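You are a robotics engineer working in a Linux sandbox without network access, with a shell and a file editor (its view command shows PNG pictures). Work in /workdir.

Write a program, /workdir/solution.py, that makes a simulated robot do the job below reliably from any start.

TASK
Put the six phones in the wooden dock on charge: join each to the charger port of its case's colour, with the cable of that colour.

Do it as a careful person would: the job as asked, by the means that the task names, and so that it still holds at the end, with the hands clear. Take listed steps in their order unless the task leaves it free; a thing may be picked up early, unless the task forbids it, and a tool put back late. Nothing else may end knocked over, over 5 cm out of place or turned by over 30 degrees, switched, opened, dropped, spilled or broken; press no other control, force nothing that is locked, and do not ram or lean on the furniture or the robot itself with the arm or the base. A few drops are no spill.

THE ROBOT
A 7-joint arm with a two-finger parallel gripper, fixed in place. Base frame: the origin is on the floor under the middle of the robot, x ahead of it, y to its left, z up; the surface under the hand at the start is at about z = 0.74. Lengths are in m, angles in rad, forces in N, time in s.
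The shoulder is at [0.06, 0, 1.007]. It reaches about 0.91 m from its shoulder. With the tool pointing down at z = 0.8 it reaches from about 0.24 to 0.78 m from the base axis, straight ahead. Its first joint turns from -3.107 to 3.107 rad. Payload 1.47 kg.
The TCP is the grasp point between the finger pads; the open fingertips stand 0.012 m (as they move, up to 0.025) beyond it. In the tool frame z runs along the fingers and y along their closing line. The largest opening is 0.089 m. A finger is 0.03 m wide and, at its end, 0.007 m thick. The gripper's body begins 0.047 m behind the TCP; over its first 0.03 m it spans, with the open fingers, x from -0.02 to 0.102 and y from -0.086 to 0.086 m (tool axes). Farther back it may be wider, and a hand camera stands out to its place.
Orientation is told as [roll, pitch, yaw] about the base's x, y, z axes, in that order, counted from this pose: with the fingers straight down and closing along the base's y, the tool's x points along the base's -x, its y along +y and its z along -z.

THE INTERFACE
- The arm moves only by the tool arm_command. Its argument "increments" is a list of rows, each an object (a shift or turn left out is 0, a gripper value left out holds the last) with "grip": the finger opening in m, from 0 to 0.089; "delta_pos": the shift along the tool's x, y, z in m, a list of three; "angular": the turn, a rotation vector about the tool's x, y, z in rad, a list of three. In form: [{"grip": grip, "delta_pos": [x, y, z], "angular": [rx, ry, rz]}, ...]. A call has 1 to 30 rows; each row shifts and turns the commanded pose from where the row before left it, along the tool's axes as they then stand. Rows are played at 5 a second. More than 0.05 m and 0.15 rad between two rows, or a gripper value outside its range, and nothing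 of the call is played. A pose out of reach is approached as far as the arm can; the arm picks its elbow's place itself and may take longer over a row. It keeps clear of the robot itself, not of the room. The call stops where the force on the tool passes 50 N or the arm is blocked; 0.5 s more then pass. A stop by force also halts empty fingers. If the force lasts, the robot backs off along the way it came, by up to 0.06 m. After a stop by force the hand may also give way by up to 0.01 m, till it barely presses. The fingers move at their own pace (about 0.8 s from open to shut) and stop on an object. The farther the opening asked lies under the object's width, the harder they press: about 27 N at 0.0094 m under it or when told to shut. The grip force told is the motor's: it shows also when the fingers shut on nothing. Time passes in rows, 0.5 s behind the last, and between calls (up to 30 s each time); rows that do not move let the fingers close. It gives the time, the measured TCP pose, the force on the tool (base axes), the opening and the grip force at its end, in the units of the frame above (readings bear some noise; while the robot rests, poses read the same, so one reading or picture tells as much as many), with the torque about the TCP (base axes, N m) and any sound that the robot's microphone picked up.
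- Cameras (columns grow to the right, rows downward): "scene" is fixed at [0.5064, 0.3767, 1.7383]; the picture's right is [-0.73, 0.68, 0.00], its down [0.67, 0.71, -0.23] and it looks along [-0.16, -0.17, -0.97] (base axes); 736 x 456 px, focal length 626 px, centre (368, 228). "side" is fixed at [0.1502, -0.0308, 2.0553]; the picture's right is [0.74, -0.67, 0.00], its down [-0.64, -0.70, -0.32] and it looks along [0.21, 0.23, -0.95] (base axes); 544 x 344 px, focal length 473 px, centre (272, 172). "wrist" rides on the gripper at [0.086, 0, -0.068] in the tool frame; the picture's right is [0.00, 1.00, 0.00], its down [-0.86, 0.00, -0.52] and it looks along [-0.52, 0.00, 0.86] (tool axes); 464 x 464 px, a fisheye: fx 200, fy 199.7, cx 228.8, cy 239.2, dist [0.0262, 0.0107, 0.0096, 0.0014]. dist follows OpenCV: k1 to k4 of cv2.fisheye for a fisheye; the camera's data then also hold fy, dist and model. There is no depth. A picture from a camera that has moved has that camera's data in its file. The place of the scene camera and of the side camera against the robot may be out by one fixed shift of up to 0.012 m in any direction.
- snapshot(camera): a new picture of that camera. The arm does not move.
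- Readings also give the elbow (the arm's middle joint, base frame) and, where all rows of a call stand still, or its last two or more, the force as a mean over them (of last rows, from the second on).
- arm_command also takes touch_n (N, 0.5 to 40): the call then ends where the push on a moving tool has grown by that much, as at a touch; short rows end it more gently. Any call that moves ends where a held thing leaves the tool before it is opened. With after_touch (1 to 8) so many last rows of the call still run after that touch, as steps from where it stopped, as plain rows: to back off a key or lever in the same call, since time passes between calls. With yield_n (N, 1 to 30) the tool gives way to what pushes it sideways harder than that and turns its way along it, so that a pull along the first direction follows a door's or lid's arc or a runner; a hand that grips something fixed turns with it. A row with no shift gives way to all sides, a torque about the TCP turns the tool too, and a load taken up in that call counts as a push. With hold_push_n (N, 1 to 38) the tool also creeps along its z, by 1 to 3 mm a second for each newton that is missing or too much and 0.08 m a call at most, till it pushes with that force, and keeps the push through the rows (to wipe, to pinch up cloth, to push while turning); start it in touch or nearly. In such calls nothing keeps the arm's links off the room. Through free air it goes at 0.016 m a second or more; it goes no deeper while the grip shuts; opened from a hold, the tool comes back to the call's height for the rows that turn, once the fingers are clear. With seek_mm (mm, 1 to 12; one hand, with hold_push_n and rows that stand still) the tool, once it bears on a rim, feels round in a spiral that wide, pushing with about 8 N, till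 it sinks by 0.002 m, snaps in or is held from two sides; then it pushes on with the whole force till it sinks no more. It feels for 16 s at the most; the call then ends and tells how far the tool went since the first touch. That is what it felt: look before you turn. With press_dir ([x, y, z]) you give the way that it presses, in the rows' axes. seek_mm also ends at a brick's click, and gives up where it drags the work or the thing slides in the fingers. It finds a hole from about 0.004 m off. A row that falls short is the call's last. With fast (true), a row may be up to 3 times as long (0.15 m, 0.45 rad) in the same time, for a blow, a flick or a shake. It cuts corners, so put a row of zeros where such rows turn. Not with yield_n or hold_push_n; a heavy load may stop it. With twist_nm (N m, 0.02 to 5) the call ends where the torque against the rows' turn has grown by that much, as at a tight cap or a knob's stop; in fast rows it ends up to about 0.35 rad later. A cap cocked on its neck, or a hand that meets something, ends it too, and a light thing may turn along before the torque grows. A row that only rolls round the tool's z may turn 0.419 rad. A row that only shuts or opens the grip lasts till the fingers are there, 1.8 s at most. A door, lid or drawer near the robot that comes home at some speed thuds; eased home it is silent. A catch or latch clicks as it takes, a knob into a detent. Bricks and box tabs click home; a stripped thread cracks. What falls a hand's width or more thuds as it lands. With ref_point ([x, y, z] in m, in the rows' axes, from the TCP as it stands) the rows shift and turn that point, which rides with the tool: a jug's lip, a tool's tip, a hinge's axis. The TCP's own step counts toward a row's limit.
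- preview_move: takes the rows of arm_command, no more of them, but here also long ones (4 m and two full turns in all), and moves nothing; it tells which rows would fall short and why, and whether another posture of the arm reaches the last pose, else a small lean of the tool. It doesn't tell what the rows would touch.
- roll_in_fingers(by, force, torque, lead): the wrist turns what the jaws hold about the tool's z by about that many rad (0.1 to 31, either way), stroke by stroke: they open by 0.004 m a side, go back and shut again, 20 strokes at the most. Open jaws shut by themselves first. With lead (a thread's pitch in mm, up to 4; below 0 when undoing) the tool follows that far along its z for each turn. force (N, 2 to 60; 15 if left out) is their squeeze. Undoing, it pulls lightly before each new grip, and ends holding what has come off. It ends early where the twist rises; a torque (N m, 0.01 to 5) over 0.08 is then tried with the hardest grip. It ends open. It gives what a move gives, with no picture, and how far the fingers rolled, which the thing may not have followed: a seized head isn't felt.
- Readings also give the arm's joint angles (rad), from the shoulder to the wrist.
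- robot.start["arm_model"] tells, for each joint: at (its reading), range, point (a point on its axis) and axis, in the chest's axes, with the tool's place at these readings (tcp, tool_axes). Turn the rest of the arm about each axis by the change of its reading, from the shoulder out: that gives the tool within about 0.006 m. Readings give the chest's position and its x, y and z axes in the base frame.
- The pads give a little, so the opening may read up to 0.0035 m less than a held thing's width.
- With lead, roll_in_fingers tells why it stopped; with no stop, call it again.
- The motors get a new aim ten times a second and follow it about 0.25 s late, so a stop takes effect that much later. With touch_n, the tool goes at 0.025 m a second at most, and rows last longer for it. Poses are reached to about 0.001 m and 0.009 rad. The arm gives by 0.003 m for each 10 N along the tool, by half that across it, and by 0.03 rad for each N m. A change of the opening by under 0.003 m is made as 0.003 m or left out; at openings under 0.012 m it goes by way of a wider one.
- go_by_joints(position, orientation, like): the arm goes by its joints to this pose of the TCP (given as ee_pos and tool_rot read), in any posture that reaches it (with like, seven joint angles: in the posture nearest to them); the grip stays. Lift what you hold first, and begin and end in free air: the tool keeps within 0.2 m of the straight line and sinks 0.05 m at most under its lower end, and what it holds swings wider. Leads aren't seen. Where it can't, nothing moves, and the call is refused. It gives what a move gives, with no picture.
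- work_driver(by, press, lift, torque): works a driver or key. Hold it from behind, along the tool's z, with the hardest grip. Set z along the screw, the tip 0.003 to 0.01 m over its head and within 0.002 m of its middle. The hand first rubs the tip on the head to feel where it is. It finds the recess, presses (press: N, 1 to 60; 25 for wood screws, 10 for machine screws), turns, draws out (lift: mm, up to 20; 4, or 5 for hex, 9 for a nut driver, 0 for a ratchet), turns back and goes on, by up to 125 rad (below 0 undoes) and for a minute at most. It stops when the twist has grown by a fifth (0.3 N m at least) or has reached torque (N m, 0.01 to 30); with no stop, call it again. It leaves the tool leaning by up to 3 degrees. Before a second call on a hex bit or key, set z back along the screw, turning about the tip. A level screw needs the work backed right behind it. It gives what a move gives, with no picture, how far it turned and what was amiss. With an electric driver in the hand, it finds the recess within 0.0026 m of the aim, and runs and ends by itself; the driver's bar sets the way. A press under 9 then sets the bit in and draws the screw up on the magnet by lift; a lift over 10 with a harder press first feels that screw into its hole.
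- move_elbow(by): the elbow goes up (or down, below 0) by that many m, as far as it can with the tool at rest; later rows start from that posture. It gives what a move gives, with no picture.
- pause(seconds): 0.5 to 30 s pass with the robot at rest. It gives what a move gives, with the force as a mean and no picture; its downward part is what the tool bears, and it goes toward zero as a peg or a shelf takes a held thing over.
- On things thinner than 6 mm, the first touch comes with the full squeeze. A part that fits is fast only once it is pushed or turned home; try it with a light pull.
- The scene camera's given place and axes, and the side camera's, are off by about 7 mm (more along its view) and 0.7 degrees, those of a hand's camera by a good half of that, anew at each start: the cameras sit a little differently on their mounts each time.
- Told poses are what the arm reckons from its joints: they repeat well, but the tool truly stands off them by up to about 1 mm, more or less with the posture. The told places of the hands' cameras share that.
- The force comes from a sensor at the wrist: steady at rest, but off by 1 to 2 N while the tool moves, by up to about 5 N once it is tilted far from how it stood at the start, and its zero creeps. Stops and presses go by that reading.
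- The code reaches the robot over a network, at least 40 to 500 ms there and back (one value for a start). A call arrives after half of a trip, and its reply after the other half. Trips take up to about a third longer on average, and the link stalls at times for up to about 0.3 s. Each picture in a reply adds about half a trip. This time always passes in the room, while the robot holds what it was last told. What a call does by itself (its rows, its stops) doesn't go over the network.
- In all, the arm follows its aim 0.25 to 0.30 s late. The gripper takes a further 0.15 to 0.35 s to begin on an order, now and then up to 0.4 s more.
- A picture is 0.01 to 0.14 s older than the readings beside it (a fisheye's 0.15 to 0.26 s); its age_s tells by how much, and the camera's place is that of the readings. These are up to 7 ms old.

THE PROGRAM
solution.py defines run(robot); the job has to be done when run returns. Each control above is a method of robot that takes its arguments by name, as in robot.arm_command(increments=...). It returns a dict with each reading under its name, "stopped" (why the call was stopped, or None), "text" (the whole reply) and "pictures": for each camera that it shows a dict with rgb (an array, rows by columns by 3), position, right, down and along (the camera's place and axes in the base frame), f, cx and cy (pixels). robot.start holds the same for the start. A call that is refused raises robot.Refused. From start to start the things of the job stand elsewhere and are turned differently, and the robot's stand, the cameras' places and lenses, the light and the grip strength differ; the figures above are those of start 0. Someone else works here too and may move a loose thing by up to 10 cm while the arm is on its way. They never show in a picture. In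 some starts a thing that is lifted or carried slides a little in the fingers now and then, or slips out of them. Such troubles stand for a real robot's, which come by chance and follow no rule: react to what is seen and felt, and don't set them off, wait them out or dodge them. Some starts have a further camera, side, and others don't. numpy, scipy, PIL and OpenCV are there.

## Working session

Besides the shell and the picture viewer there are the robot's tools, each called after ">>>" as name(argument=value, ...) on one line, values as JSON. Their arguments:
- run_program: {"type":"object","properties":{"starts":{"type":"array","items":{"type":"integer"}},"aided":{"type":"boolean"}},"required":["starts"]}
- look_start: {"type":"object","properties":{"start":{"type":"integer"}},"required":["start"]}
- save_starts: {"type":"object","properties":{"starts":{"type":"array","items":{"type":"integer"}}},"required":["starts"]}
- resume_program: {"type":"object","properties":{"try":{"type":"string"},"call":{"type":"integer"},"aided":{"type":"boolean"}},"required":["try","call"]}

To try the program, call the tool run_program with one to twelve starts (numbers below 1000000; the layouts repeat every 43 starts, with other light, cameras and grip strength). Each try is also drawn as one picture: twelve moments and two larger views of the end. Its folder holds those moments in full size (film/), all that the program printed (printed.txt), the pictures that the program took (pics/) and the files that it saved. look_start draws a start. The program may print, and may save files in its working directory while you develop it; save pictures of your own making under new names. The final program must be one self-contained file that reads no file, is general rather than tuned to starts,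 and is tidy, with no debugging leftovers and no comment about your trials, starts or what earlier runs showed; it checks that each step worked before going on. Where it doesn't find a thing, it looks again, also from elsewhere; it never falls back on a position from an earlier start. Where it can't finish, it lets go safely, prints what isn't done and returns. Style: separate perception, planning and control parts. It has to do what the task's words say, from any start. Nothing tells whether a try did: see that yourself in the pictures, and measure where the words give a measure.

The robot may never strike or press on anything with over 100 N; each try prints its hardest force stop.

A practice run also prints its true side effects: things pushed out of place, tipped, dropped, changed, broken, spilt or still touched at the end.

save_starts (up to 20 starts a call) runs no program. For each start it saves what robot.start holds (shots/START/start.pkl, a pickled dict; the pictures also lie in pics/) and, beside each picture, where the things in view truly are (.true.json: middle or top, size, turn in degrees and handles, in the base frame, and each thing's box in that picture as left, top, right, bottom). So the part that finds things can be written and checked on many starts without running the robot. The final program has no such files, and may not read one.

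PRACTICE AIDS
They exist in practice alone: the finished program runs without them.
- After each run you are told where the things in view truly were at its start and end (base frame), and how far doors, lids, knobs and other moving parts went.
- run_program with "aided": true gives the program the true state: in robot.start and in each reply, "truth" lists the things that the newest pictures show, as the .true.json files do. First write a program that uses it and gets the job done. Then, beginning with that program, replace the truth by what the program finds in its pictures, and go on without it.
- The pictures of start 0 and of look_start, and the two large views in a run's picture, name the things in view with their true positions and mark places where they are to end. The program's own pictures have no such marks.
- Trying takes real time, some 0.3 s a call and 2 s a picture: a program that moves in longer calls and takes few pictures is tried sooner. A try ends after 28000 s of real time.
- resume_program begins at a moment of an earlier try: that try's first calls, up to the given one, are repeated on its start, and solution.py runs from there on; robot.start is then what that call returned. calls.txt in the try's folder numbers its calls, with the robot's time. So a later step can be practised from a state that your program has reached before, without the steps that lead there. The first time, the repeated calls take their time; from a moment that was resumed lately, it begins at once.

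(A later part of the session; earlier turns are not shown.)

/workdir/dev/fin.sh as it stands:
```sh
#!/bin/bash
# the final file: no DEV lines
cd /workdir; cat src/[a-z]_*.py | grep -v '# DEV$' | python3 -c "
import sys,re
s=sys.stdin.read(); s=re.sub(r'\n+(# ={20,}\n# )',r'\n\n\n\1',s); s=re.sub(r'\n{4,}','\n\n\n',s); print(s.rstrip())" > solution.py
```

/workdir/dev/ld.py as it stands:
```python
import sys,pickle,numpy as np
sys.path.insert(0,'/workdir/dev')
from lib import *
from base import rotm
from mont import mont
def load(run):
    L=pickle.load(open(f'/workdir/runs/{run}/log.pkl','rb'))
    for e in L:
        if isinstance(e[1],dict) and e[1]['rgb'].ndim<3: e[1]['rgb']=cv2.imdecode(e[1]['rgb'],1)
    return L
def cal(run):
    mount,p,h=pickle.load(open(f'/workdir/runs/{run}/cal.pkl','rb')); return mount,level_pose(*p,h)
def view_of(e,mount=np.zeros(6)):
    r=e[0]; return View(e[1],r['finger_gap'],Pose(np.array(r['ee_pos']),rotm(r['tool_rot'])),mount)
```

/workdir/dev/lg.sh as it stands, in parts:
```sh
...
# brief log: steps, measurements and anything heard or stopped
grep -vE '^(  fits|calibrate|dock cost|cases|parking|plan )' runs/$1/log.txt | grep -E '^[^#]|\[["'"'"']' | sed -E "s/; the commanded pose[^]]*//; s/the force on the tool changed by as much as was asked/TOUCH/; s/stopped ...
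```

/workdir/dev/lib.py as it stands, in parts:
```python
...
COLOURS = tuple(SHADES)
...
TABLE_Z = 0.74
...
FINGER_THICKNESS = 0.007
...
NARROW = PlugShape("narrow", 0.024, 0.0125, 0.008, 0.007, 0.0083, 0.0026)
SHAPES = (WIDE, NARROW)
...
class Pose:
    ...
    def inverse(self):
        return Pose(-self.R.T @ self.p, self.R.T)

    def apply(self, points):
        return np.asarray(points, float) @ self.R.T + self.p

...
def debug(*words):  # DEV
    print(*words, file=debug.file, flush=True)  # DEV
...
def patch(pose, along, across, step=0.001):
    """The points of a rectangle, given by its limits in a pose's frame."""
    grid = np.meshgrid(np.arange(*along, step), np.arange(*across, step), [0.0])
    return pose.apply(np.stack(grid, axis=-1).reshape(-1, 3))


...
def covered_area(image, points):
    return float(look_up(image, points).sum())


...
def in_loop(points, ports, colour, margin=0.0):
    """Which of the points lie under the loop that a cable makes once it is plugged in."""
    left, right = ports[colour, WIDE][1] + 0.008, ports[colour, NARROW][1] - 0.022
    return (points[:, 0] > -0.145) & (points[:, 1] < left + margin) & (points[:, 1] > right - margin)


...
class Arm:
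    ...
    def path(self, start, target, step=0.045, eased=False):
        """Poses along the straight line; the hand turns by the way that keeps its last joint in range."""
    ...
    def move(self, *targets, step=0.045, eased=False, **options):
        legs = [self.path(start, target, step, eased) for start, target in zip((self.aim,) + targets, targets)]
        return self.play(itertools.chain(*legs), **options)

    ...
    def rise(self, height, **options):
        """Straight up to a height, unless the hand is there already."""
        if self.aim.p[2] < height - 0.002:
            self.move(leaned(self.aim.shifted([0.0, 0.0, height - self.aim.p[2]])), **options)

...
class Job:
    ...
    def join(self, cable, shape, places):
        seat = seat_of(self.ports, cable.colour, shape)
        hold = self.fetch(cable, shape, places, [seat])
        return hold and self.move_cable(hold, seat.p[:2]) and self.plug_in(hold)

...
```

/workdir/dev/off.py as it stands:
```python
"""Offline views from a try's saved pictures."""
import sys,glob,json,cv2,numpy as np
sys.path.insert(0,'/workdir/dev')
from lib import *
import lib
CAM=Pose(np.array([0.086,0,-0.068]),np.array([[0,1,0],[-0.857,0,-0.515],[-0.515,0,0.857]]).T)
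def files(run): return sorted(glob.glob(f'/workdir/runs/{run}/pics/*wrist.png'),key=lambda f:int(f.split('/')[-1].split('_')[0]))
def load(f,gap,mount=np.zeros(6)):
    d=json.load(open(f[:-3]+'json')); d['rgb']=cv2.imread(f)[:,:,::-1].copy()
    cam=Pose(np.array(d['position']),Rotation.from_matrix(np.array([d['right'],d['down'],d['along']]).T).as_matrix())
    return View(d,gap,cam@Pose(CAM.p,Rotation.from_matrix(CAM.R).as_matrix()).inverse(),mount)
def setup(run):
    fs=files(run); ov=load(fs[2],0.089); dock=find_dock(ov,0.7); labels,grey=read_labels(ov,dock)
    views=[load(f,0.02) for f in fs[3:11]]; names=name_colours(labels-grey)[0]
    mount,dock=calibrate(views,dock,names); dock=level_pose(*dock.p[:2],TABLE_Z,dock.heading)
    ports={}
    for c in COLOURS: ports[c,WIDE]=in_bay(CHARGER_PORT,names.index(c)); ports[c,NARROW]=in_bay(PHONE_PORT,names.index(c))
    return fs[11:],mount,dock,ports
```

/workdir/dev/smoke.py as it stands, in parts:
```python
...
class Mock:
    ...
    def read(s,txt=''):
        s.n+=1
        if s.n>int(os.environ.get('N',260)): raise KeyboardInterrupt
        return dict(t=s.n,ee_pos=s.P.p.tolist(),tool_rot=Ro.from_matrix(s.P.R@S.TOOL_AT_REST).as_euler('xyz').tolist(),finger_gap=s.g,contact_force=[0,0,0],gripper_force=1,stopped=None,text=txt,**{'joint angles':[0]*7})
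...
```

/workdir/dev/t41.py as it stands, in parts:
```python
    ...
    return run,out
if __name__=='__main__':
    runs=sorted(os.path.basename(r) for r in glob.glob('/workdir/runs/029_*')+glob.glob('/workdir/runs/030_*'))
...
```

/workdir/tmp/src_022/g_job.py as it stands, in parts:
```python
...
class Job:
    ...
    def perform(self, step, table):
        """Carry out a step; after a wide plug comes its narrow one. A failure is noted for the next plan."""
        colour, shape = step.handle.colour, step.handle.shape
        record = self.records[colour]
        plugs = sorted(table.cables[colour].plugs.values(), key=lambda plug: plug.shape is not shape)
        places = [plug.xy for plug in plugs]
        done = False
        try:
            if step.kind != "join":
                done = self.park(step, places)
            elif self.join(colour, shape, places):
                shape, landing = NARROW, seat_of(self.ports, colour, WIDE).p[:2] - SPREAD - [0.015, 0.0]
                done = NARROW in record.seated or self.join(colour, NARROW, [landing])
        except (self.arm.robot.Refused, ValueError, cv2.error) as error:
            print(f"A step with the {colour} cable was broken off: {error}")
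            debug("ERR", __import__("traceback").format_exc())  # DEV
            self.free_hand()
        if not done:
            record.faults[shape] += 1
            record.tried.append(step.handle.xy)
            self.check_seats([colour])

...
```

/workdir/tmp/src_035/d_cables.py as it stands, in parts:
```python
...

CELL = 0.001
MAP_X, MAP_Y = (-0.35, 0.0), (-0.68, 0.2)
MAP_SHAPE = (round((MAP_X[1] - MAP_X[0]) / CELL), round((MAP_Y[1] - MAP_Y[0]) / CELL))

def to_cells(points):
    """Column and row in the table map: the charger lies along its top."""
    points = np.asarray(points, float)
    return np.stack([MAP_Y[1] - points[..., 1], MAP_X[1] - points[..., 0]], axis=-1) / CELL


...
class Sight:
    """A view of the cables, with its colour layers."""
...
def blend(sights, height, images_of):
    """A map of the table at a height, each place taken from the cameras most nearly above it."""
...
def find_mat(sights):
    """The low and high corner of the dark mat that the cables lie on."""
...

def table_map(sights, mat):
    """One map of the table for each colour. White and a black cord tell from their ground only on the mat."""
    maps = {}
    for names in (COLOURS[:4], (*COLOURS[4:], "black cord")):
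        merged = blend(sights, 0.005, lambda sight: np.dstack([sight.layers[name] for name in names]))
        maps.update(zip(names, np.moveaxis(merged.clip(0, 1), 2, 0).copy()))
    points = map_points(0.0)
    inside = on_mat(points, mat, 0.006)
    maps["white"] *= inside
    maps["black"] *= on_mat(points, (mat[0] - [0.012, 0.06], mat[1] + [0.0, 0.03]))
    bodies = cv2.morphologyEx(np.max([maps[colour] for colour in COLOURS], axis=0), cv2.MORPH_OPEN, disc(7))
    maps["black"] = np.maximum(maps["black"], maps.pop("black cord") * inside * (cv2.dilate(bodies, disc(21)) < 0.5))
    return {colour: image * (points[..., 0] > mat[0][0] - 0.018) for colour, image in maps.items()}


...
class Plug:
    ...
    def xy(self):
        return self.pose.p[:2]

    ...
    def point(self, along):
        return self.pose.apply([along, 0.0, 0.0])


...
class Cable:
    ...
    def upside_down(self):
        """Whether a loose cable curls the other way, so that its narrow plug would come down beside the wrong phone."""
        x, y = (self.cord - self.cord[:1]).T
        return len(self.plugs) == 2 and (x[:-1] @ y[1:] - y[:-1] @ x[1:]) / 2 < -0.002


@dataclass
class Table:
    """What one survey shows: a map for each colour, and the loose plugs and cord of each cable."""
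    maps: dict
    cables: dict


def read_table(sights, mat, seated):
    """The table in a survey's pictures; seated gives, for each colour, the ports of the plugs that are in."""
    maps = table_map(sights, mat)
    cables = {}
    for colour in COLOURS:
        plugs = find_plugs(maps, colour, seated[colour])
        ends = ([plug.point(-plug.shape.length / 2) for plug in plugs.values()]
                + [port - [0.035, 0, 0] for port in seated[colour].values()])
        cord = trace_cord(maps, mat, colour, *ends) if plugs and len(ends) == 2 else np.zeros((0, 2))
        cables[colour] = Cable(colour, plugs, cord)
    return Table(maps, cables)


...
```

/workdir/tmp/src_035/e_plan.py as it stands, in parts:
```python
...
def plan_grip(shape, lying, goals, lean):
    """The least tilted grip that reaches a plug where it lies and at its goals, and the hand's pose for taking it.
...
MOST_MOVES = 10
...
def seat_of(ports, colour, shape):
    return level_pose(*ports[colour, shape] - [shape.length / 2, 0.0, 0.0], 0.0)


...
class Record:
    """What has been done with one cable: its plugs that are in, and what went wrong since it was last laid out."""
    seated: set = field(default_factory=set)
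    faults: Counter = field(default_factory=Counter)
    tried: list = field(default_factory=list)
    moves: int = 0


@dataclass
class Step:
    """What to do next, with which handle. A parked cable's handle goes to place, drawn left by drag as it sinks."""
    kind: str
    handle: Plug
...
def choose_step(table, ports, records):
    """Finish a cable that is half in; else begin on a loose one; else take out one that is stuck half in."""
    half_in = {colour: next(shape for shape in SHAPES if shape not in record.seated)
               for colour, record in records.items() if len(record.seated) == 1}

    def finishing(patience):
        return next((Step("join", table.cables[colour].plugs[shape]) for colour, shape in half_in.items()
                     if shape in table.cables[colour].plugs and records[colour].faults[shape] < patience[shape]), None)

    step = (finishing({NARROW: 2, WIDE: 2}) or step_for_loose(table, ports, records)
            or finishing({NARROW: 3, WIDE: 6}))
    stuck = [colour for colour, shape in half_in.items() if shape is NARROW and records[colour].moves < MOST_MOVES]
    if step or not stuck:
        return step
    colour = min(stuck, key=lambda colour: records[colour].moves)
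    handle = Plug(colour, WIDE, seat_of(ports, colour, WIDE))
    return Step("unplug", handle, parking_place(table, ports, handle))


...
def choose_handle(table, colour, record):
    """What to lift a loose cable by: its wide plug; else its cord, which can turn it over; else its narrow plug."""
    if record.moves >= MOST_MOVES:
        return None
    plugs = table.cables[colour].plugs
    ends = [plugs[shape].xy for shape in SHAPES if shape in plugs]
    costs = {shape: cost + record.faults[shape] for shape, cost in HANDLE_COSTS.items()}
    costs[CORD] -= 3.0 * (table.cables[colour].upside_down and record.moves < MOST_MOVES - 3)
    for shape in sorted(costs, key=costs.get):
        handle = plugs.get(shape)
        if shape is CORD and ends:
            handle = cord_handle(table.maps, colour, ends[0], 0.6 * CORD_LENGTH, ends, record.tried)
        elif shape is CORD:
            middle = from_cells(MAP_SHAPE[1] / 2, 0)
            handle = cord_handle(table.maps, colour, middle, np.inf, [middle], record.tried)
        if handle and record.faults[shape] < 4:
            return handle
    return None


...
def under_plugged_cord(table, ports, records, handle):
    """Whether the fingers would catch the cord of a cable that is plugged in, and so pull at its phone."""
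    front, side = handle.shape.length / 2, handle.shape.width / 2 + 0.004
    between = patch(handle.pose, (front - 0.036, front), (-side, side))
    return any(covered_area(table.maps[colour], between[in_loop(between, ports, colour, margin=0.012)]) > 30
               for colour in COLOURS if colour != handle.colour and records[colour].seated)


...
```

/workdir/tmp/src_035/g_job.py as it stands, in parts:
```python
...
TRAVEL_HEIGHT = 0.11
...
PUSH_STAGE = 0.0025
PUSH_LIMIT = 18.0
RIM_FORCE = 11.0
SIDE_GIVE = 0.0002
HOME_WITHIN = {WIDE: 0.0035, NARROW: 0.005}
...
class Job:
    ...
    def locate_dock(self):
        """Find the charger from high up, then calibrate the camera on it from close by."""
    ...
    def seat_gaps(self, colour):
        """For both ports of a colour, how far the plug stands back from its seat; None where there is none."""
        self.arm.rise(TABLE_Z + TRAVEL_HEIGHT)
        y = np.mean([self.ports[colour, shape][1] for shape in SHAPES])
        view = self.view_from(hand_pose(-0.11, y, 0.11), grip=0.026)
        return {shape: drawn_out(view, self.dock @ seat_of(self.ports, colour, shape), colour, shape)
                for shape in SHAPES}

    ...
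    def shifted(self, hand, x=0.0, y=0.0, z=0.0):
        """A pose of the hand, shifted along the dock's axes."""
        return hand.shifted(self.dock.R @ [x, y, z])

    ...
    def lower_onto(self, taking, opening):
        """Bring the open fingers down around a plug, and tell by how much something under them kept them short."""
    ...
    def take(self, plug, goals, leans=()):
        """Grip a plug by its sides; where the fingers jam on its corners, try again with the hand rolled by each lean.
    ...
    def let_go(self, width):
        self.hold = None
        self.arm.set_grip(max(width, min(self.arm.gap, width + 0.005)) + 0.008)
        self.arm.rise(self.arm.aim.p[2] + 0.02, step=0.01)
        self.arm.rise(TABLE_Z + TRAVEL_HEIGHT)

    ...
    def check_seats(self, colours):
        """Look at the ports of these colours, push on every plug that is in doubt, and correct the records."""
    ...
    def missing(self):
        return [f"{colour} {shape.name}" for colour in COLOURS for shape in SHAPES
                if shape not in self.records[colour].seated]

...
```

View /workdir/tmp/m.png

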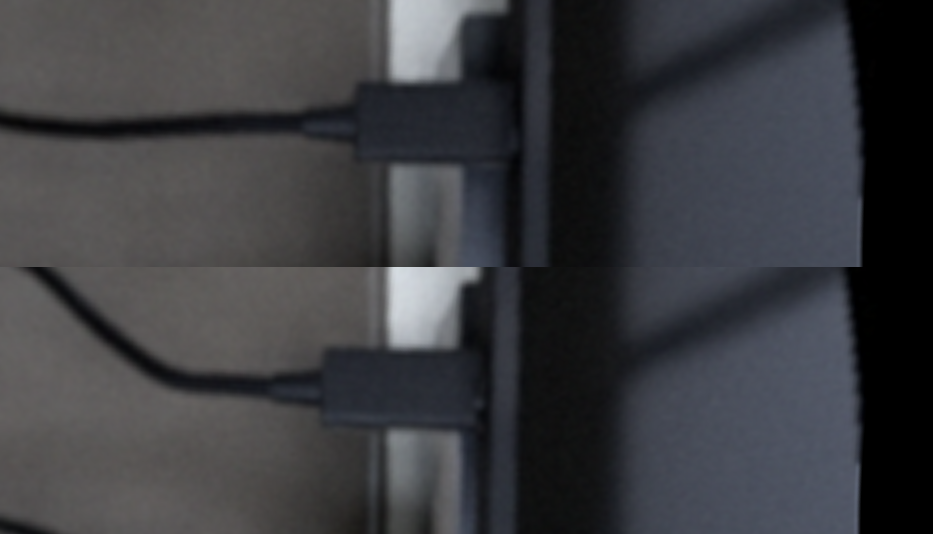

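```bash
cd /workdir; python3 - <<'E'
def sub(f,a,b):
    s=open(f).read(); assert s.count(a)==1,(f,a,s.count(a)); open(f,'w').write(s.replace(a,b))
d='src/d_cables.py'
sub(d,'''def table_map(sights, mat):
''','''def table_map(sights, mat, height=0.005):
''')
sub(d,'merged = blend(sights, 0.005, lambda','merged = blend(sights, height, lambda')
E
bash dev/build.sh dev/wrap.py; cd dev; cat > t53.py <<'E'
from off import *
import io,multiprocessing as mp,pickle,os
def one(run):
    lib.debug.file=io.StringIO(); cv2.setNumThreads(1)
    try: fs,mount,dock,ports=setup(run)
    except Exception as e: return run,[]
    z=[json.load(open(f[:-3]+'json'))['position'][2]-0.74 for f in fs]
    seq=''.join('S' if 0.2<v<0.26 else 'i' if 0.1505<v<0.1548 else 'C' if 0.17<v<0.2 else 'h' for v in z)
    import re
    seated=set(); out=[]
    def place(k): return np.mean([dock.inverse().apply(load(f,0.026).hand.p)[:2] for f in fs[k:k+2]],axis=0)+[0.075,0]
    for m in re.finditer('SSSSii',seq):
        k=m.start()
        if seated:
            S=[Sight(load(f,0.089,mount),dock) for f in fs[k:k+4]]; mat=find_mat(S)
            t=read_table(S,mat,{c:({s:ports[c,s] for s in SHAPES} if c in seated else {}) for c in COLOURS})
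            p=place(k+4); plugs=[q for c in t.cables.values() for q in c.plugs.values()]
            if plugs:
                h=min(plugs,key=lambda q:np.linalg.norm(q.xy-p))
                raised=table_map(S,mat,0.03)
                front,side=h.shape.length/2,h.shape.width/2
                res=[]
                for maps,ex in ((t.maps,0.004),(raised,0.004),(raised,0.012),(raised,0.016)):
                    pts=patch(h.pose,(front-0.036,front),(-side-ex,side+ex))
                    res.append(round(max(covered_area(maps[c],pts[in_loop(pts,ports,c,0.012)]) for c in seated)))
                out.append((k,h.colour,h.xy.round(3).tolist(),res,seq[k:k+12]))
        if seq[k:k+10]=='SSSSiihiih':
            y=place(k+7)[1]; seated.add(min(COLOURS,key=lambda c:abs(ports[c,NARROW][1]-y)))
    return run,out
if __name__=='__main__':
    runs=sorted(os.path.basename(r) for p in ('022','029','030','031','035') for r in glob.glob(f'/workdir/runs/{p}_*'))
    n=0
    with mp.Pool(os.cpu_count()) as P:
        for run,out in P.imap(one,runs):
            n+=len(out)
            for o in out:
                if max(o[3])>5: print(run,o,flush=True)
    print(n,'takes')
E
nproc; time OMP_NUM_THREADS=1 OPENBLAS_NUM_THREADS=1 python3 t53.py
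```

```text
2
022_start103 (34, 'white', [-0.064, -0.274], [25, 0, 8, 22], 'SSSSiihiihSS')
022_start111 (54, 'red', [-0.08, -0.186], [0, 0, 0, 25], 'SSSSiihiihSS')
029_start117 (47, 'red', [-0.116, -0.18], [0, 0, 0, 25], 'SSSSiihiihSS')
030_start125 (27, 'yellow', [-0.083, -0.368], [0, 0, 0, 8], 'SSSSiihiihSS')
030_start130 (34, 'blue', [-0.056, -0.448], [25, 4, 26, 64], 'SSSSiihiihSS')
030_start135 (37, 'white', [-0.07, -0.27], [0, 0, 0, 28], 'SSSSiihiihSS')
031_start138 (109, 'black', [-0.136, -0.156], [1, 0, 4, 10], 'SSSSiiCCSSSS')
035_start154 (52, 'red', [-0.08, -0.185], [0, 0, 0, 26], 'SSSSiihiihSS')
035_start156 (61, 'blue', [-0.098, -0.52], [26, 24, 48, 61], 'SSSSiiCSSSSi')
035_start156 (78, 'blue', [-0.098, -0.532], [12, 14, 76, 138], 'SSSSiihiihCC')
371 takes
real	5m56.577s
user	11m1.522s
sys	0m19.326s
```

```bash
cd /workdir; grep -n "def push_home" -A24 src/g_job.py; grep -n "def give_up" -A12 src/g_job.py; grep -n "def check_seats" -A12 src/g_job.py; grep -n "def is_fouled" -A4 src/g_job.py; grep -n "Table(" -r src dev/smoke.py; cat dev/x6.py
```

```text
311:    def push_home(self, colour, shape):
312-        """Take a plug in its port anew and push on it. True once it snaps home, or proves to be home already."""
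313-        seat, has_snapped = seat_of(self.ports, colour, shape), shape in self.records[colour].seated
314-        for _ in range(3):
315-            out = self.seat_gaps(colour)[shape]
316-            if out is None and not has_snapped:
317-                break
318-            out = out or 0.0
319-            hold = self.take(Plug(colour, shape, seat.shifted([-out - 0.004, 0.0, 0.0])), [seat])
320-            if not hold:
321-                break
322-            start = self.arm.pose
323-            outcome = self.press(start, out + 0.015, probing=False)
324-            unmoved = outcome != "home" and np.linalg.norm(self.arm.pose.p - start.p) < 0.002
325-            if outcome == "free" or (unmoved and not has_snapped and out > HOME_WITHIN[shape]):
326-                self.give_up(hold)
327-                break
328-            self.let_go(shape.width)
329-            if outcome == "home" or unmoved:
330-                return True
331-        return False
332-
333-    def plug_in(self, hold):
334-        """Push a held plug home and let go of it; one that finds no way in is laid down for another try."""
335-        colour, shape = hold.plug.colour, hold.plug.shape
233:    def give_up(self, hold):
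234-        """Free the hand. A plug that is still held may sit askew, so it is let go a little above the table."""
235-        if self.holding(hold):
236-            here = (self.dock.inverse() @ self.arm.pose @ hold.grip.inverse()).p
237-            place = [min(here[0] - 0.015, -0.045), here[1]]
238-            self.arm.move(self.hand_at(hold, *place, here[2]), step=0.008)
239-            self.lay_down(hold, place, clearance=0.015)
240-        else:
241-            self.let_go(hold.plug.shape.width)
242-
243-    def tip_over(self, plug, side):
244-        """Sweep the shut fingers across a plug that stands on its edge, just high enough to pass over a flat one."""
245-        pose = self.dock @ level_pose(*plug.xy, 0.0, plug.pose.heading)
449:    def check_seats(self, colours):
450-        """Look at the ports of these colours, push on every plug that is in doubt, and correct the records."""
451-        for colour in sorted(colours, key=lambda colour: self.ports[colour, WIDE][1]):
452-            seated = self.records[colour].seated
453-            for shape, out in self.seat_gaps(colour).items():
454-                as_recorded = out is not None and out < HOME_WITHIN[shape] if shape in seated else out is None
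455-                if not as_recorded:
456-                    (seated.add if self.push_home(colour, shape) else seated.discard)(shape)
457-
458-    # ---------------------------------------------------------------- the whole job
459-
460-    def missing(self):
461-        return [f"{colour} {shape.name}" for colour in COLOURS for shape in SHAPES
153:    def is_fouled(self, handle):
154-        return under_plugged_cord(self.table, self.ports, self.records, handle)
155-
156-    def lower_onto(self, taking, opening):
157-        """Bring the open fingers down around a plug, and tell by how much something under them kept them short."""
src/d_cables.py:371:    return Table(maps, cables)

_fetch6 = Job.fetch
def _fetch(self, cable, shape, places, goals):
    done = self.__dict__.setdefault("_forced", set())
    if shape is WIDE and cable.colour not in done and not self.records[cable.colour].seated:
        done.add(cable.colour)
        plug = self.inspect(cable.colour, shape, places)
        if plug and plug.lies_flat:
            debug("Trouble: forced", [h.shape.name for h in spare_handles(self.table, plug)])
            self.make_room(plug)
            return None
    return _fetch6(self, cable, shape, places, goals)
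Job.fetch = _fetch
```

```bash
cd /workdir; python3 - <<'E'
def sub(f,a,b):
    s=open(f).read(); assert s.count(a)==1,(f,a,s.count(a)); open(f,'w').write(s.replace(a,b))
d='src/d_cables.py'; e='src/e_plan.py'; g='src/g_job.py'
sub(d,'''CELL = 0.001
''','''CELL = 0.001
LOOP_HEIGHT = 0.03
''')
sub(d,'''        return len(self.plugs) == 2 and (x[:-1] @ y[1:] - y[:-1] @ x[1:]) / 2 < -0.002
''','''        return len(self.plugs) == 2 and (x[:-1] @ y[1:] - y[:-1] @ x[1:]) / 2 < -0.002

    def surroundings(self):
        """A mask of the table map that covers the cord and the loose plugs, with a margin."""
        lines = [self.cord] + [[plug.point(-0.012), plug.point(0.012)] for plug in self.plugs.values()]
        return cv2.polylines(np.zeros(MAP_SHAPE, np.uint8), [to_cells(line).round().astype(np.int32) for line in lines],
                             False, 1, round(0.03 / CELL))
''')
sub(d,'''    """What one survey shows: a map for each colour, and the loose plugs and cord of each cable."""
    maps: dict
''','''    """What one survey shows of each colour: its maps on the table and where plugged cords hang, and its cable."""
    maps: dict
    raised_maps: dict
''')
sub(d,'''    """The table in a survey's pictures; seated gives, for each colour, the ports of the plugs that are in."""
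''','''    """The table in a survey's pictures; seated gives, for each colour, the ports of the plugs that are in.

    Metal tips pass for white and the rims of things for black, so these two count only along their own cables.
    """
''')
sub(d,'''    return Table(maps, cables)
''','''    for colour in ("white", "black"):
        if len(cables[colour].cord):
            maps[colour] = maps[colour] * cables[colour].surroundings()
    return Table(maps, table_map(sights, mat, LOOP_HEIGHT), cables)
''')
sub(e,'''    front, side = handle.shape.length / 2, handle.shape.width / 2 + 0.004
    between = patch(handle.pose, (front - 0.036, front), (-side, side))
    return any(covered_area(table.maps[colour], between[in_loop(between, ports, colour, margin=0.012)]) > 30
''','''    front, side = handle.shape.length / 2, handle.shape.width / 2 + FINGER_THICKNESS + 0.005
    room = patch(handle.pose, (front - 0.036, front), (-side, side))
    return any(covered_area(table.raised_maps[colour], room[in_loop(room, ports, colour, margin=0.012)]) > 30
''')
sub(e,'''    moves: int = 0
''','''    moves: int = 0
    may_hang_on_phone: bool = False

    @property
    def liftable(self):
        return self.moves < MOST_MOVES and not self.may_hang_on_phone
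''')
sub(e,"shape is NARROW and records[colour].moves < MOST_MOVES]","shape is NARROW and records[colour].liftable]")
sub(e,'''    if record.moves >= MOST_MOVES:
        return None
''','''    if not record.liftable:
        return None
''')
sub(g,"place = [min(here[0] - 0.015, -0.045), here[1]]","place = [min(here[0], -0.045), here[1]]")
sub(g,'''    def push_home(self, colour, shape):
''','''    def push_phone_back(self, colour):
        """Straddle a phone's cord with the open fingers, and slide the phone to the back of its bay."""
        arm, seat = self.arm, self.dock @ seat_of(self.ports, colour, NARROW)
        grip, start = plan_grip(NARROW, self.shifted(seat, x=-PHONE_RUN_UP), [seat], 0.0)
        if self.lower_onto(start, 0.04) < 0.003:
            arm.move(self.shifted(seat @ grip, x=0.007), step=0.004, touch_n=6.0)
            arm.move(self.shifted(arm.pose, x=-0.004))
        arm.rise(TABLE_Z + TRAVEL_HEIGHT)

    def push_home(self, colour, shape):
''')
sub(g,'''shape in self.records[colour].seated
        for _ in range(3):
''','''shape in self.records[colour].seated
        if has_snapped and shape is NARROW:
            self.push_phone_back(colour)
        for _ in range(3):
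''')
sub(g,'''            if outcome == "free" or (unmoved and not has_snapped and out > HOME_WITHIN[shape]):
''','''            if not has_snapped and (outcome == "free" or (unmoved and out > HOME_WITHIN[shape])):
''')
sub(g,'''            seated = self.records[colour].seated
            for shape, out in self.seat_gaps(colour).items():
                as_recorded = out is not None and out < HOME_WITHIN[shape] if shape in seated else out is None
                if not as_recorded:
                    (seated.add if self.push_home(colour, shape) else seated.discard)(shape)
''','''            record = self.records[colour]
            for shape, out in self.seat_gaps(colour).items():
                looks_home = out is not None and out < HOME_WITHIN[shape]
                if looks_home if shape in record.seated else out is None:
                    continue
                if self.push_home(colour, shape):
                    record.seated.add(shape)
                elif shape in record.seated:
                    record.seated.remove(shape)
                    record.may_hang_on_phone |= shape is NARROW
''')
sub(g,'''PUSH_LIMIT = 18.0
''','''PUSH_LIMIT = 18.0
PHONE_RUN_UP = 0.06
''')
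E
cat > dev/x7.py <<'E'

def experiment(robot):
    job = Job(robot); job.locate_dock()
    for c in COLOURS: job.records[c].seated = set(SHAPES)
    for c, pull in zip(COLOURS, (0.045, 0.012, 0.03, 0.02, 0.035, 0.04)):
        seat = seat_of(job.ports, c, NARROW)
        hold = job.take(Plug(c, NARROW, seat.shifted([-0.004, 0, 0])), [seat])
        debug("Trouble: pull", c, pull, bool(hold))
        if hold:
            job.arm.move(job.shifted(job.arm.aim, x=-pull), step=0.004); job.let_go(NARROW.width)
    job.check_seats(COLOURS)
    job.check_seats(COLOURS)
    print(job.missing())
E
bash dev/build.sh dev/wrap.py dev/x7.py; cd dev; python3 t50.py; tail -2 ../runs/035_start152/calls.txt
```

```text
{'yellow': ('wide', [-0.048, -0.359]), 'blue': ('wide', [-0.098, -0.52]), 'white': ('wide', [-0.112, -0.271]), 'black': ('wide', [-0.122, -0.098])}
   yellow blue [0.   0.97 0.  ]
   yellow white [1.3 3.5 0. ]
   blue black [0. 3. 0.]
   white yellow [0.   0.   0.98]
   white blue [0.  3.5 0. ]
   black yellow [0.  3.5 0. ]
{'yellow': ('wide', [-0.048, -0.359]), 'blue': ('wide', [-0.098, -0.519]), 'white': ('wide', [-0.112, -0.271]), 'black': ('wide', [-0.176, -0.098])}
   yellow blue [0.   0.97 0.  ]
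   yellow white [1.3 3.5 0. ]
   blue black [0. 3. 0.]
   white yellow [0.   0.   0.99]
   white blue [0.  3.5 0. ]
{'yellow': ('wide', [-0.048, -0.359]), 'blue': ('wide', [-0.098, -0.519]), 'white': ('wide', [-0.112, -0.271]), 'black': ('wide', [-0.176, -0.027])}
   yellow blue [0.   1.16 0.  ]
   yellow white [1.3 3.5 0. ]
   blue black [0. 3. 0.]
   white yellow [0.   0.   1.05]
   white blue [0.  3.5 0. ]
(array([-0.253, -0.564]), array([-0.018,  0.064]))
534 738.2 s snapshot
535 739.4 s arm_command
```

>>> resume_program(try="035_start152", call=535, aided=true)

```text
start 152: the program ran to its end; ended at 1118 s after 273 calls; force stops 0; side effects: none; picture: runs/037_start152/film.png
truly, at the start (base frame, m): green usb cable middle [0.321, 0.305, 0.742]; green wide plug middle [0.308, 0.387, 0.744], turned -6.0 degrees; green narrow plug middle [0.352, 0.382, 0.744], turned -6.0 degrees; black usb cable middle [0.366, 0.357, 0.747]; black wide plug middle [0.416, 0.422, 0.744], turned -53.0 degrees; black narrow plug middle [0.443, 0.387, 0.744], turned -53.0 degrees; red usb cable middle [0.412, 0.24, 0.742]; red wide plug middle [0.478, 0.298, 0.744], turned -58.0 degrees; red narrow plug middle [0.482, 0.265, 0.744], turned -50.0 degrees; white usb cable middle [0.508, 0.195, 0.742]; white wide plug middle [0.562, 0.258, 0.744], turned -52.0 degrees; white narrow plug middle [0.587, 0.224, 0.744], turned -58.0 degrees; yellow usb cable middle [0.596, 0.185, 0.742]; yellow wide plug middle [0.651, 0.249, 0.744], turned -56.0 degrees; yellow narrow plug middle [0.675, 0.212, 0.744], turned -56.0 degrees; blue usb cable middle [0.664, 0.039, 0.742]
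truly, at the end (base frame, m): green usb cable middle [0.533, 0.324, 0.768]; green wide plug middle [0.549, 0.393, 0.762], turned -45.0 degrees; green narrow plug middle [0.604, 0.383, 0.797], turned -45.0 degrees; black usb cable middle [0.723, 0.135, 0.769]; black wide plug middle [0.74, 0.203, 0.762], turned -45.0 degrees; black narrow plug middle [0.795, 0.192, 0.797], turned -45.0 degrees; red usb cable middle [0.406, 0.452, 0.768]; red wide plug middle [0.422, 0.521, 0.762], turned -45.0 degrees; red narrow plug middle [0.476, 0.511, 0.797], turned -45.0 degrees; white usb cable middle [0.661, 0.197, 0.769]; white wide plug middle [0.677, 0.266, 0.762], turned -45.0 degrees; white narrow plug middle [0.731, 0.256, 0.797], turned -45.0 degrees; yellow usb cable middle [0.47, 0.388, 0.768]; yellow wide plug middle [0.486, 0.458, 0.762], turned -45.0 degrees; yellow narrow plug middle [0.54, 0.447, 0.797], turned -45.0 degrees; blue usb cable middle [0.597, 0.261, 0.768]
[]
```

```bash
cd /workdir; grep -vE '^(  fits|grip |calibrate|dock cost|cases)' runs/037_start152/log.txt | sed -n '/Trouble: pull black/,$p' | grep -E "^[^#]|push_phone_back n|stopped|heard" | sed -E 's/; the commanded pose[^]]*//; s/the force on the tool changed by as much as was asked/TOUCH/' | cut -c1-150 | head -90
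```

```text
Trouble: pull black 0.04 True
seat black wide 0.0 0.52 1
seat black narrow 10.0 0.0 1
#91 experiment/check_seats/push_home/push_phone_back n17 t872.3 p[9.7, -495.0, 81.1] F[-2.1, 0.2, 1.1] g0.0396 j-0.122 ["stopped in row 17: TOUCH]
#92 experiment/check_seats/push_home/push_phone_back n1 t873.1 p[6.0, -494.4, 80.5] F[-0.6, 0.1, 0.6] g0.0396 j-0.12 
seat black wide 0.0 0.53 1
seat black narrow 2.0 0.9 1
press inside 21.1 2.2
seat black wide 0.0 0.55 1
seat black narrow 2.0 1.0 1
press stopped 19.7 0.9
seat white wide 0.0 1.55 1
seat white narrow 25.5 0.0 1
#136 experiment/check_seats/push_home/push_phone_back n17 t930.8 p[14.1, -405.8, 78.4] F[-1.1, 0.3, 0.5] g0.0396 j-0.18 ["stopped in row 17: TOUCH]
#137 experiment/check_seats/push_home/push_phone_back n1 t931.5 p[10.3, -405.7, 78.6] F[-0.8, 0.2, 0.2] g0.0396 j-0.182 
seat white wide 0.0 1.41 1
seat white narrow 0.0 0.84 1
press inside 19.9 1.6
seat blue wide 0.0 0.84 1
seat blue narrow 19.5 1.0 1
#164 experiment/check_seats/push_home/push_phone_back n17 t969.5 p[15.0, -315.2, 77.9] F[-1.4, 0.4, 0.9] g0.0396 j-0.18 ["stopped in row 17: TOUCH]
#165 experiment/check_seats/push_home/push_phone_back n1 t970.4 p[11.9, -314.8, 77.9] F[-0.7, 0.1, 0.6] g0.0396 j-0.18 
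seat blue wide 0.0 0.79 1
seat blue narrow 2.0 0.8 1
press stopped 21.5 1.0
seat green wide 1.0 0.6 1
seat green narrow 25.5 0.05 1
#190 experiment/check_seats/push_home/push_phone_back n17 t1007.5 p[15.1, -225.0, 78.7] F[-1.6, 0.4, 1.1] g0.0396 j-0.15 ["stopped in row 17: TOUCH]
#191 experiment/check_seats/push_home/push_phone_back n1 t1008.2 p[11.3, -224.7, 78.2] F[-0.4, 0.3, 0.5] g0.0396 j-0.15 
seat green wide 1.0 0.61 1
seat green narrow 1.0 0.83 1
press stopped 21.5 0.7
seat yellow wide 1.5 0.48 1
seat yellow narrow 12.5 0.71 1
#216 experiment/check_seats/push_home/push_phone_back n17 t1042.1 p[15.3, -135.4, 77.8] F[-2.1, 0.4, 0.9] g0.0396 j-0.122 ["stopped in row 17: TOUCH]
#217 experiment/check_seats/push_home/push_phone_back n1 t1042.9 p[10.9, -134.8, 77.6] F[-1.0, 0.4, 0.6] g0.0396 j-0.124 
seat yellow wide 1.0 0.48 1
seat yellow narrow 1.0 0.78 1
press stopped 22.2 0.5
seat red wide 0.0 0.55 1
seat red narrow 25.5 -0.02 1
#243 experiment/check_seats/push_home/push_phone_back n17 t1080.9 p[15.1, -45.1, 79.0] F[-1.5, 0.2, 0.9] g0.0396 j-0.084 ["stopped in row 17: TOUCH]
#244 experiment/check_seats/push_home/push_phone_back n1 t1081.7 p[11.2, -44.7, 78.4] F[-0.6, 0.4, 0.6] g0.0396 j-0.084 
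seat red wide 1.0 0.55 1
seat red narrow 2.0 0.69 1
press inside 20.6 1.3
seat black wide 1.0 0.57 1
seat black narrow 2.0 1.04 1
seat white wide 0.0 1.37 1
seat white narrow -1.0 0.86 1
seat blue wide 0.0 0.82 1
seat blue narrow 1.0 0.82 1
seat green wide 1.0 0.64 1
seat green narrow 1.0 0.86 1
seat yellow wide 1.0 0.52 1
seat yellow narrow 1.0 0.79 1
seat red wide 0.0 0.54 1
seat red narrow 1.0 0.7 1
```

View /workdir/runs/037_start152/film.png

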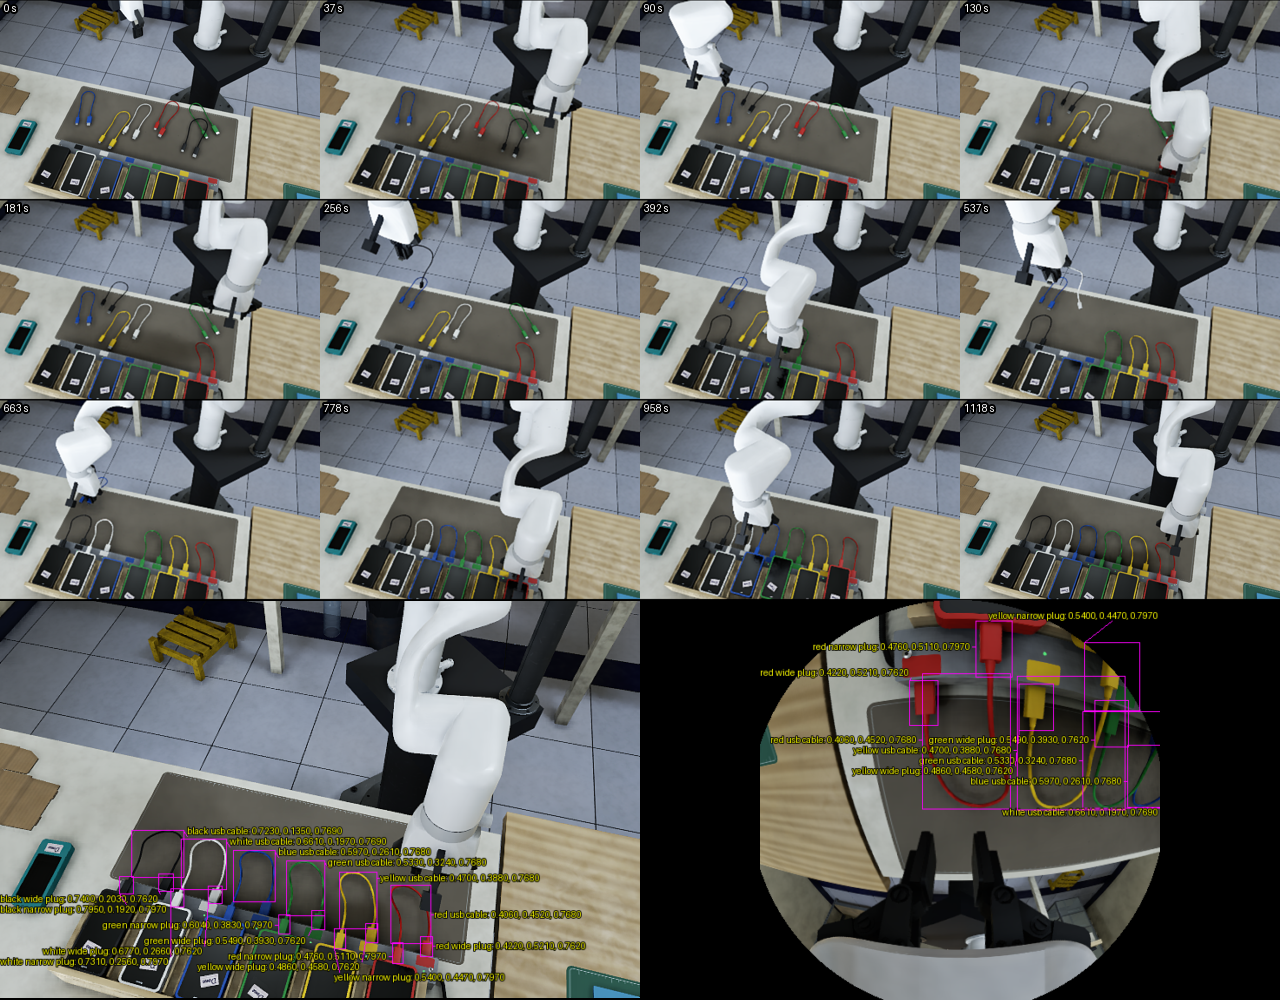

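```bash
cd /workdir; python3 - <<'E'
def sub(f,a,b):
    s=open(f).read(); assert s.count(a)==1,(f,a,s.count(a)); open(f,'w').write(s.replace(a,b))
g='src/g_job.py'
sub(g,'''                if looks_home if shape in record.seated else out is None:
                    continue
''','''                as_recorded = looks_home if shape in record.seated else out is None
                if as_recorded:
                    continue
''')
E
cat > dev/x8.py <<'E'

_locate8 = Job.locate_dock
def _locate(self):
    found = _locate8(self)
    for c in ("red", "green", "black", "yellow"): self.records[c].seated = set(SHAPES)
    return found
Job.locate_dock = _locate
E
bash dev/build.sh dev/wrap.py dev/x8.py
```

```text
(no output)
```

>>> resume_program(try="036_start156", call=405, aided=true)

```text
start 156: the program ran to its end; ended at 1129 s after 201 calls; force stops 0; side effects: none; picture: runs/038_start156/film.png
truly, at the start (base frame, m): green usb cable middle [0.186, 0.399, 0.742]; green wide plug middle [0.246, 0.457, 0.744], turned -62.0 degrees; green narrow plug middle [0.267, 0.418, 0.744], turned -62.0 degrees; black usb cable middle [0.24, 0.295, 0.742]; black wide plug middle [0.31, 0.339, 0.744], turned -73.0 degrees; black narrow plug middle [0.323, 0.297, 0.744], turned -73.0 degrees; red usb cable middle [0.344, 0.2, 0.742]; red wide plug middle [0.371, 0.281, 0.744], turned -32.0 degrees; red narrow plug middle [0.403, 0.255, 0.744], turned -32.0 degrees; white usb cable middle [0.399, 0.151, 0.744]; white wide plug middle [0.438, 0.224, 0.744], turned -43.0 degrees; white narrow plug middle [0.465, 0.199, 0.745], turned -38.0 degrees; yellow usb cable middle [0.474, 0.16, 0.742]; yellow wide plug middle [0.546, 0.208, 0.744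], turned -79.0 degrees; yellow narrow plug middle [0.554, 0.165, 0.744], turned -79.0 degrees; blue usb cable middle [0.589, -0.016, 0.742]
truly, at the end (base frame, m): green usb cable middle [0.426, 0.289, 0.77]; green wide plug middle [0.443, 0.358, 0.762], turned -45.0 degrees; green narrow plug middle [0.496, 0.348, 0.797], turned -45.0 degrees; black usb cable middle [0.619, 0.099, 0.768]; black wide plug middle [0.634, 0.167, 0.763], turned -45.0 degrees; black narrow plug middle [0.688, 0.157, 0.797], turned -45.0 degrees; red usb cable middle [0.299, 0.417, 0.768]; red wide plug middle [0.316, 0.486, 0.762], turned -45.0 degrees; red narrow plug middle [0.368, 0.476, 0.797], turned -45.0 degrees; white usb cable middle [0.553, 0.162, 0.769]; white wide plug middle [0.57, 0.231, 0.763], turned -45.0 degrees; white narrow plug middle [0.623, 0.22, 0.797], turned -45.0 degrees; yellow usb cable middle [0.372, 0.349, 0.769]; yellow wide plug middle [0.38, 0.422, 0.762], turned -45.0 degrees; yellow narrow plug middle [0.433, 0.411, 0.797], turned -45.0 degrees; blue usb cable middle [0.491, 0.225, 0.768]
All six phones are on charge.
```

```bash
cd /workdir; python3 dev/sm.py 038_start156 | cut -c1-300; grep "^seat" runs/038_start156/log.txt | tail -12; cd dev; bash fin.sh; cd ..; awk 'length>120{print FILENAME": "FNR": "length}' solution.py; cd dev; N=300 python3 smoke.py | tail -4
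```

```text
== 038_start156
#31 join blue w: | w[-97,-519,5] h7 p0 r14 0.93 Trouble: remedy draw
#59 join white w: | w[-150,-399,7] h-6 p-2 r-10 0.98 H8/7.0 | n[-28,-406,6] h-1 p4 r-6 0.97 T(lower_onto) H8/4.5
#128 join blue w: | w[-136,-523,5] h7 p2 r0 0.98 H10/8.1 | n[-29,-320,4] h-3 p3 r0 0.98 H8/5.4
seat black wide 1.5 0.39 1
seat black narrow 1.0 0.83 1
seat white wide 0.0 1.3 1
seat white narrow 1.0 0.73 1
seat blue wide 1.0 0.67 1
seat blue narrow 1.0 0.7 1
seat green wide 1.0 0.61 1
seat green narrow 2.0 0.74 1
seat yellow wide 1.5 0.39 1
seat yellow narrow 2.0 0.65 1
seat red wide 0.0 0.51 1
seat red narrow 2.0 0.51 1
unused ['run']
cut
21.05673098564148
```

```bash
cd /workdir; cp solution.py tmp/final_039.py; rm -rf tmp/src_039; cp -r src tmp/src_039; grep -c "debug\|DEV" solution.py
```

```text
0
```

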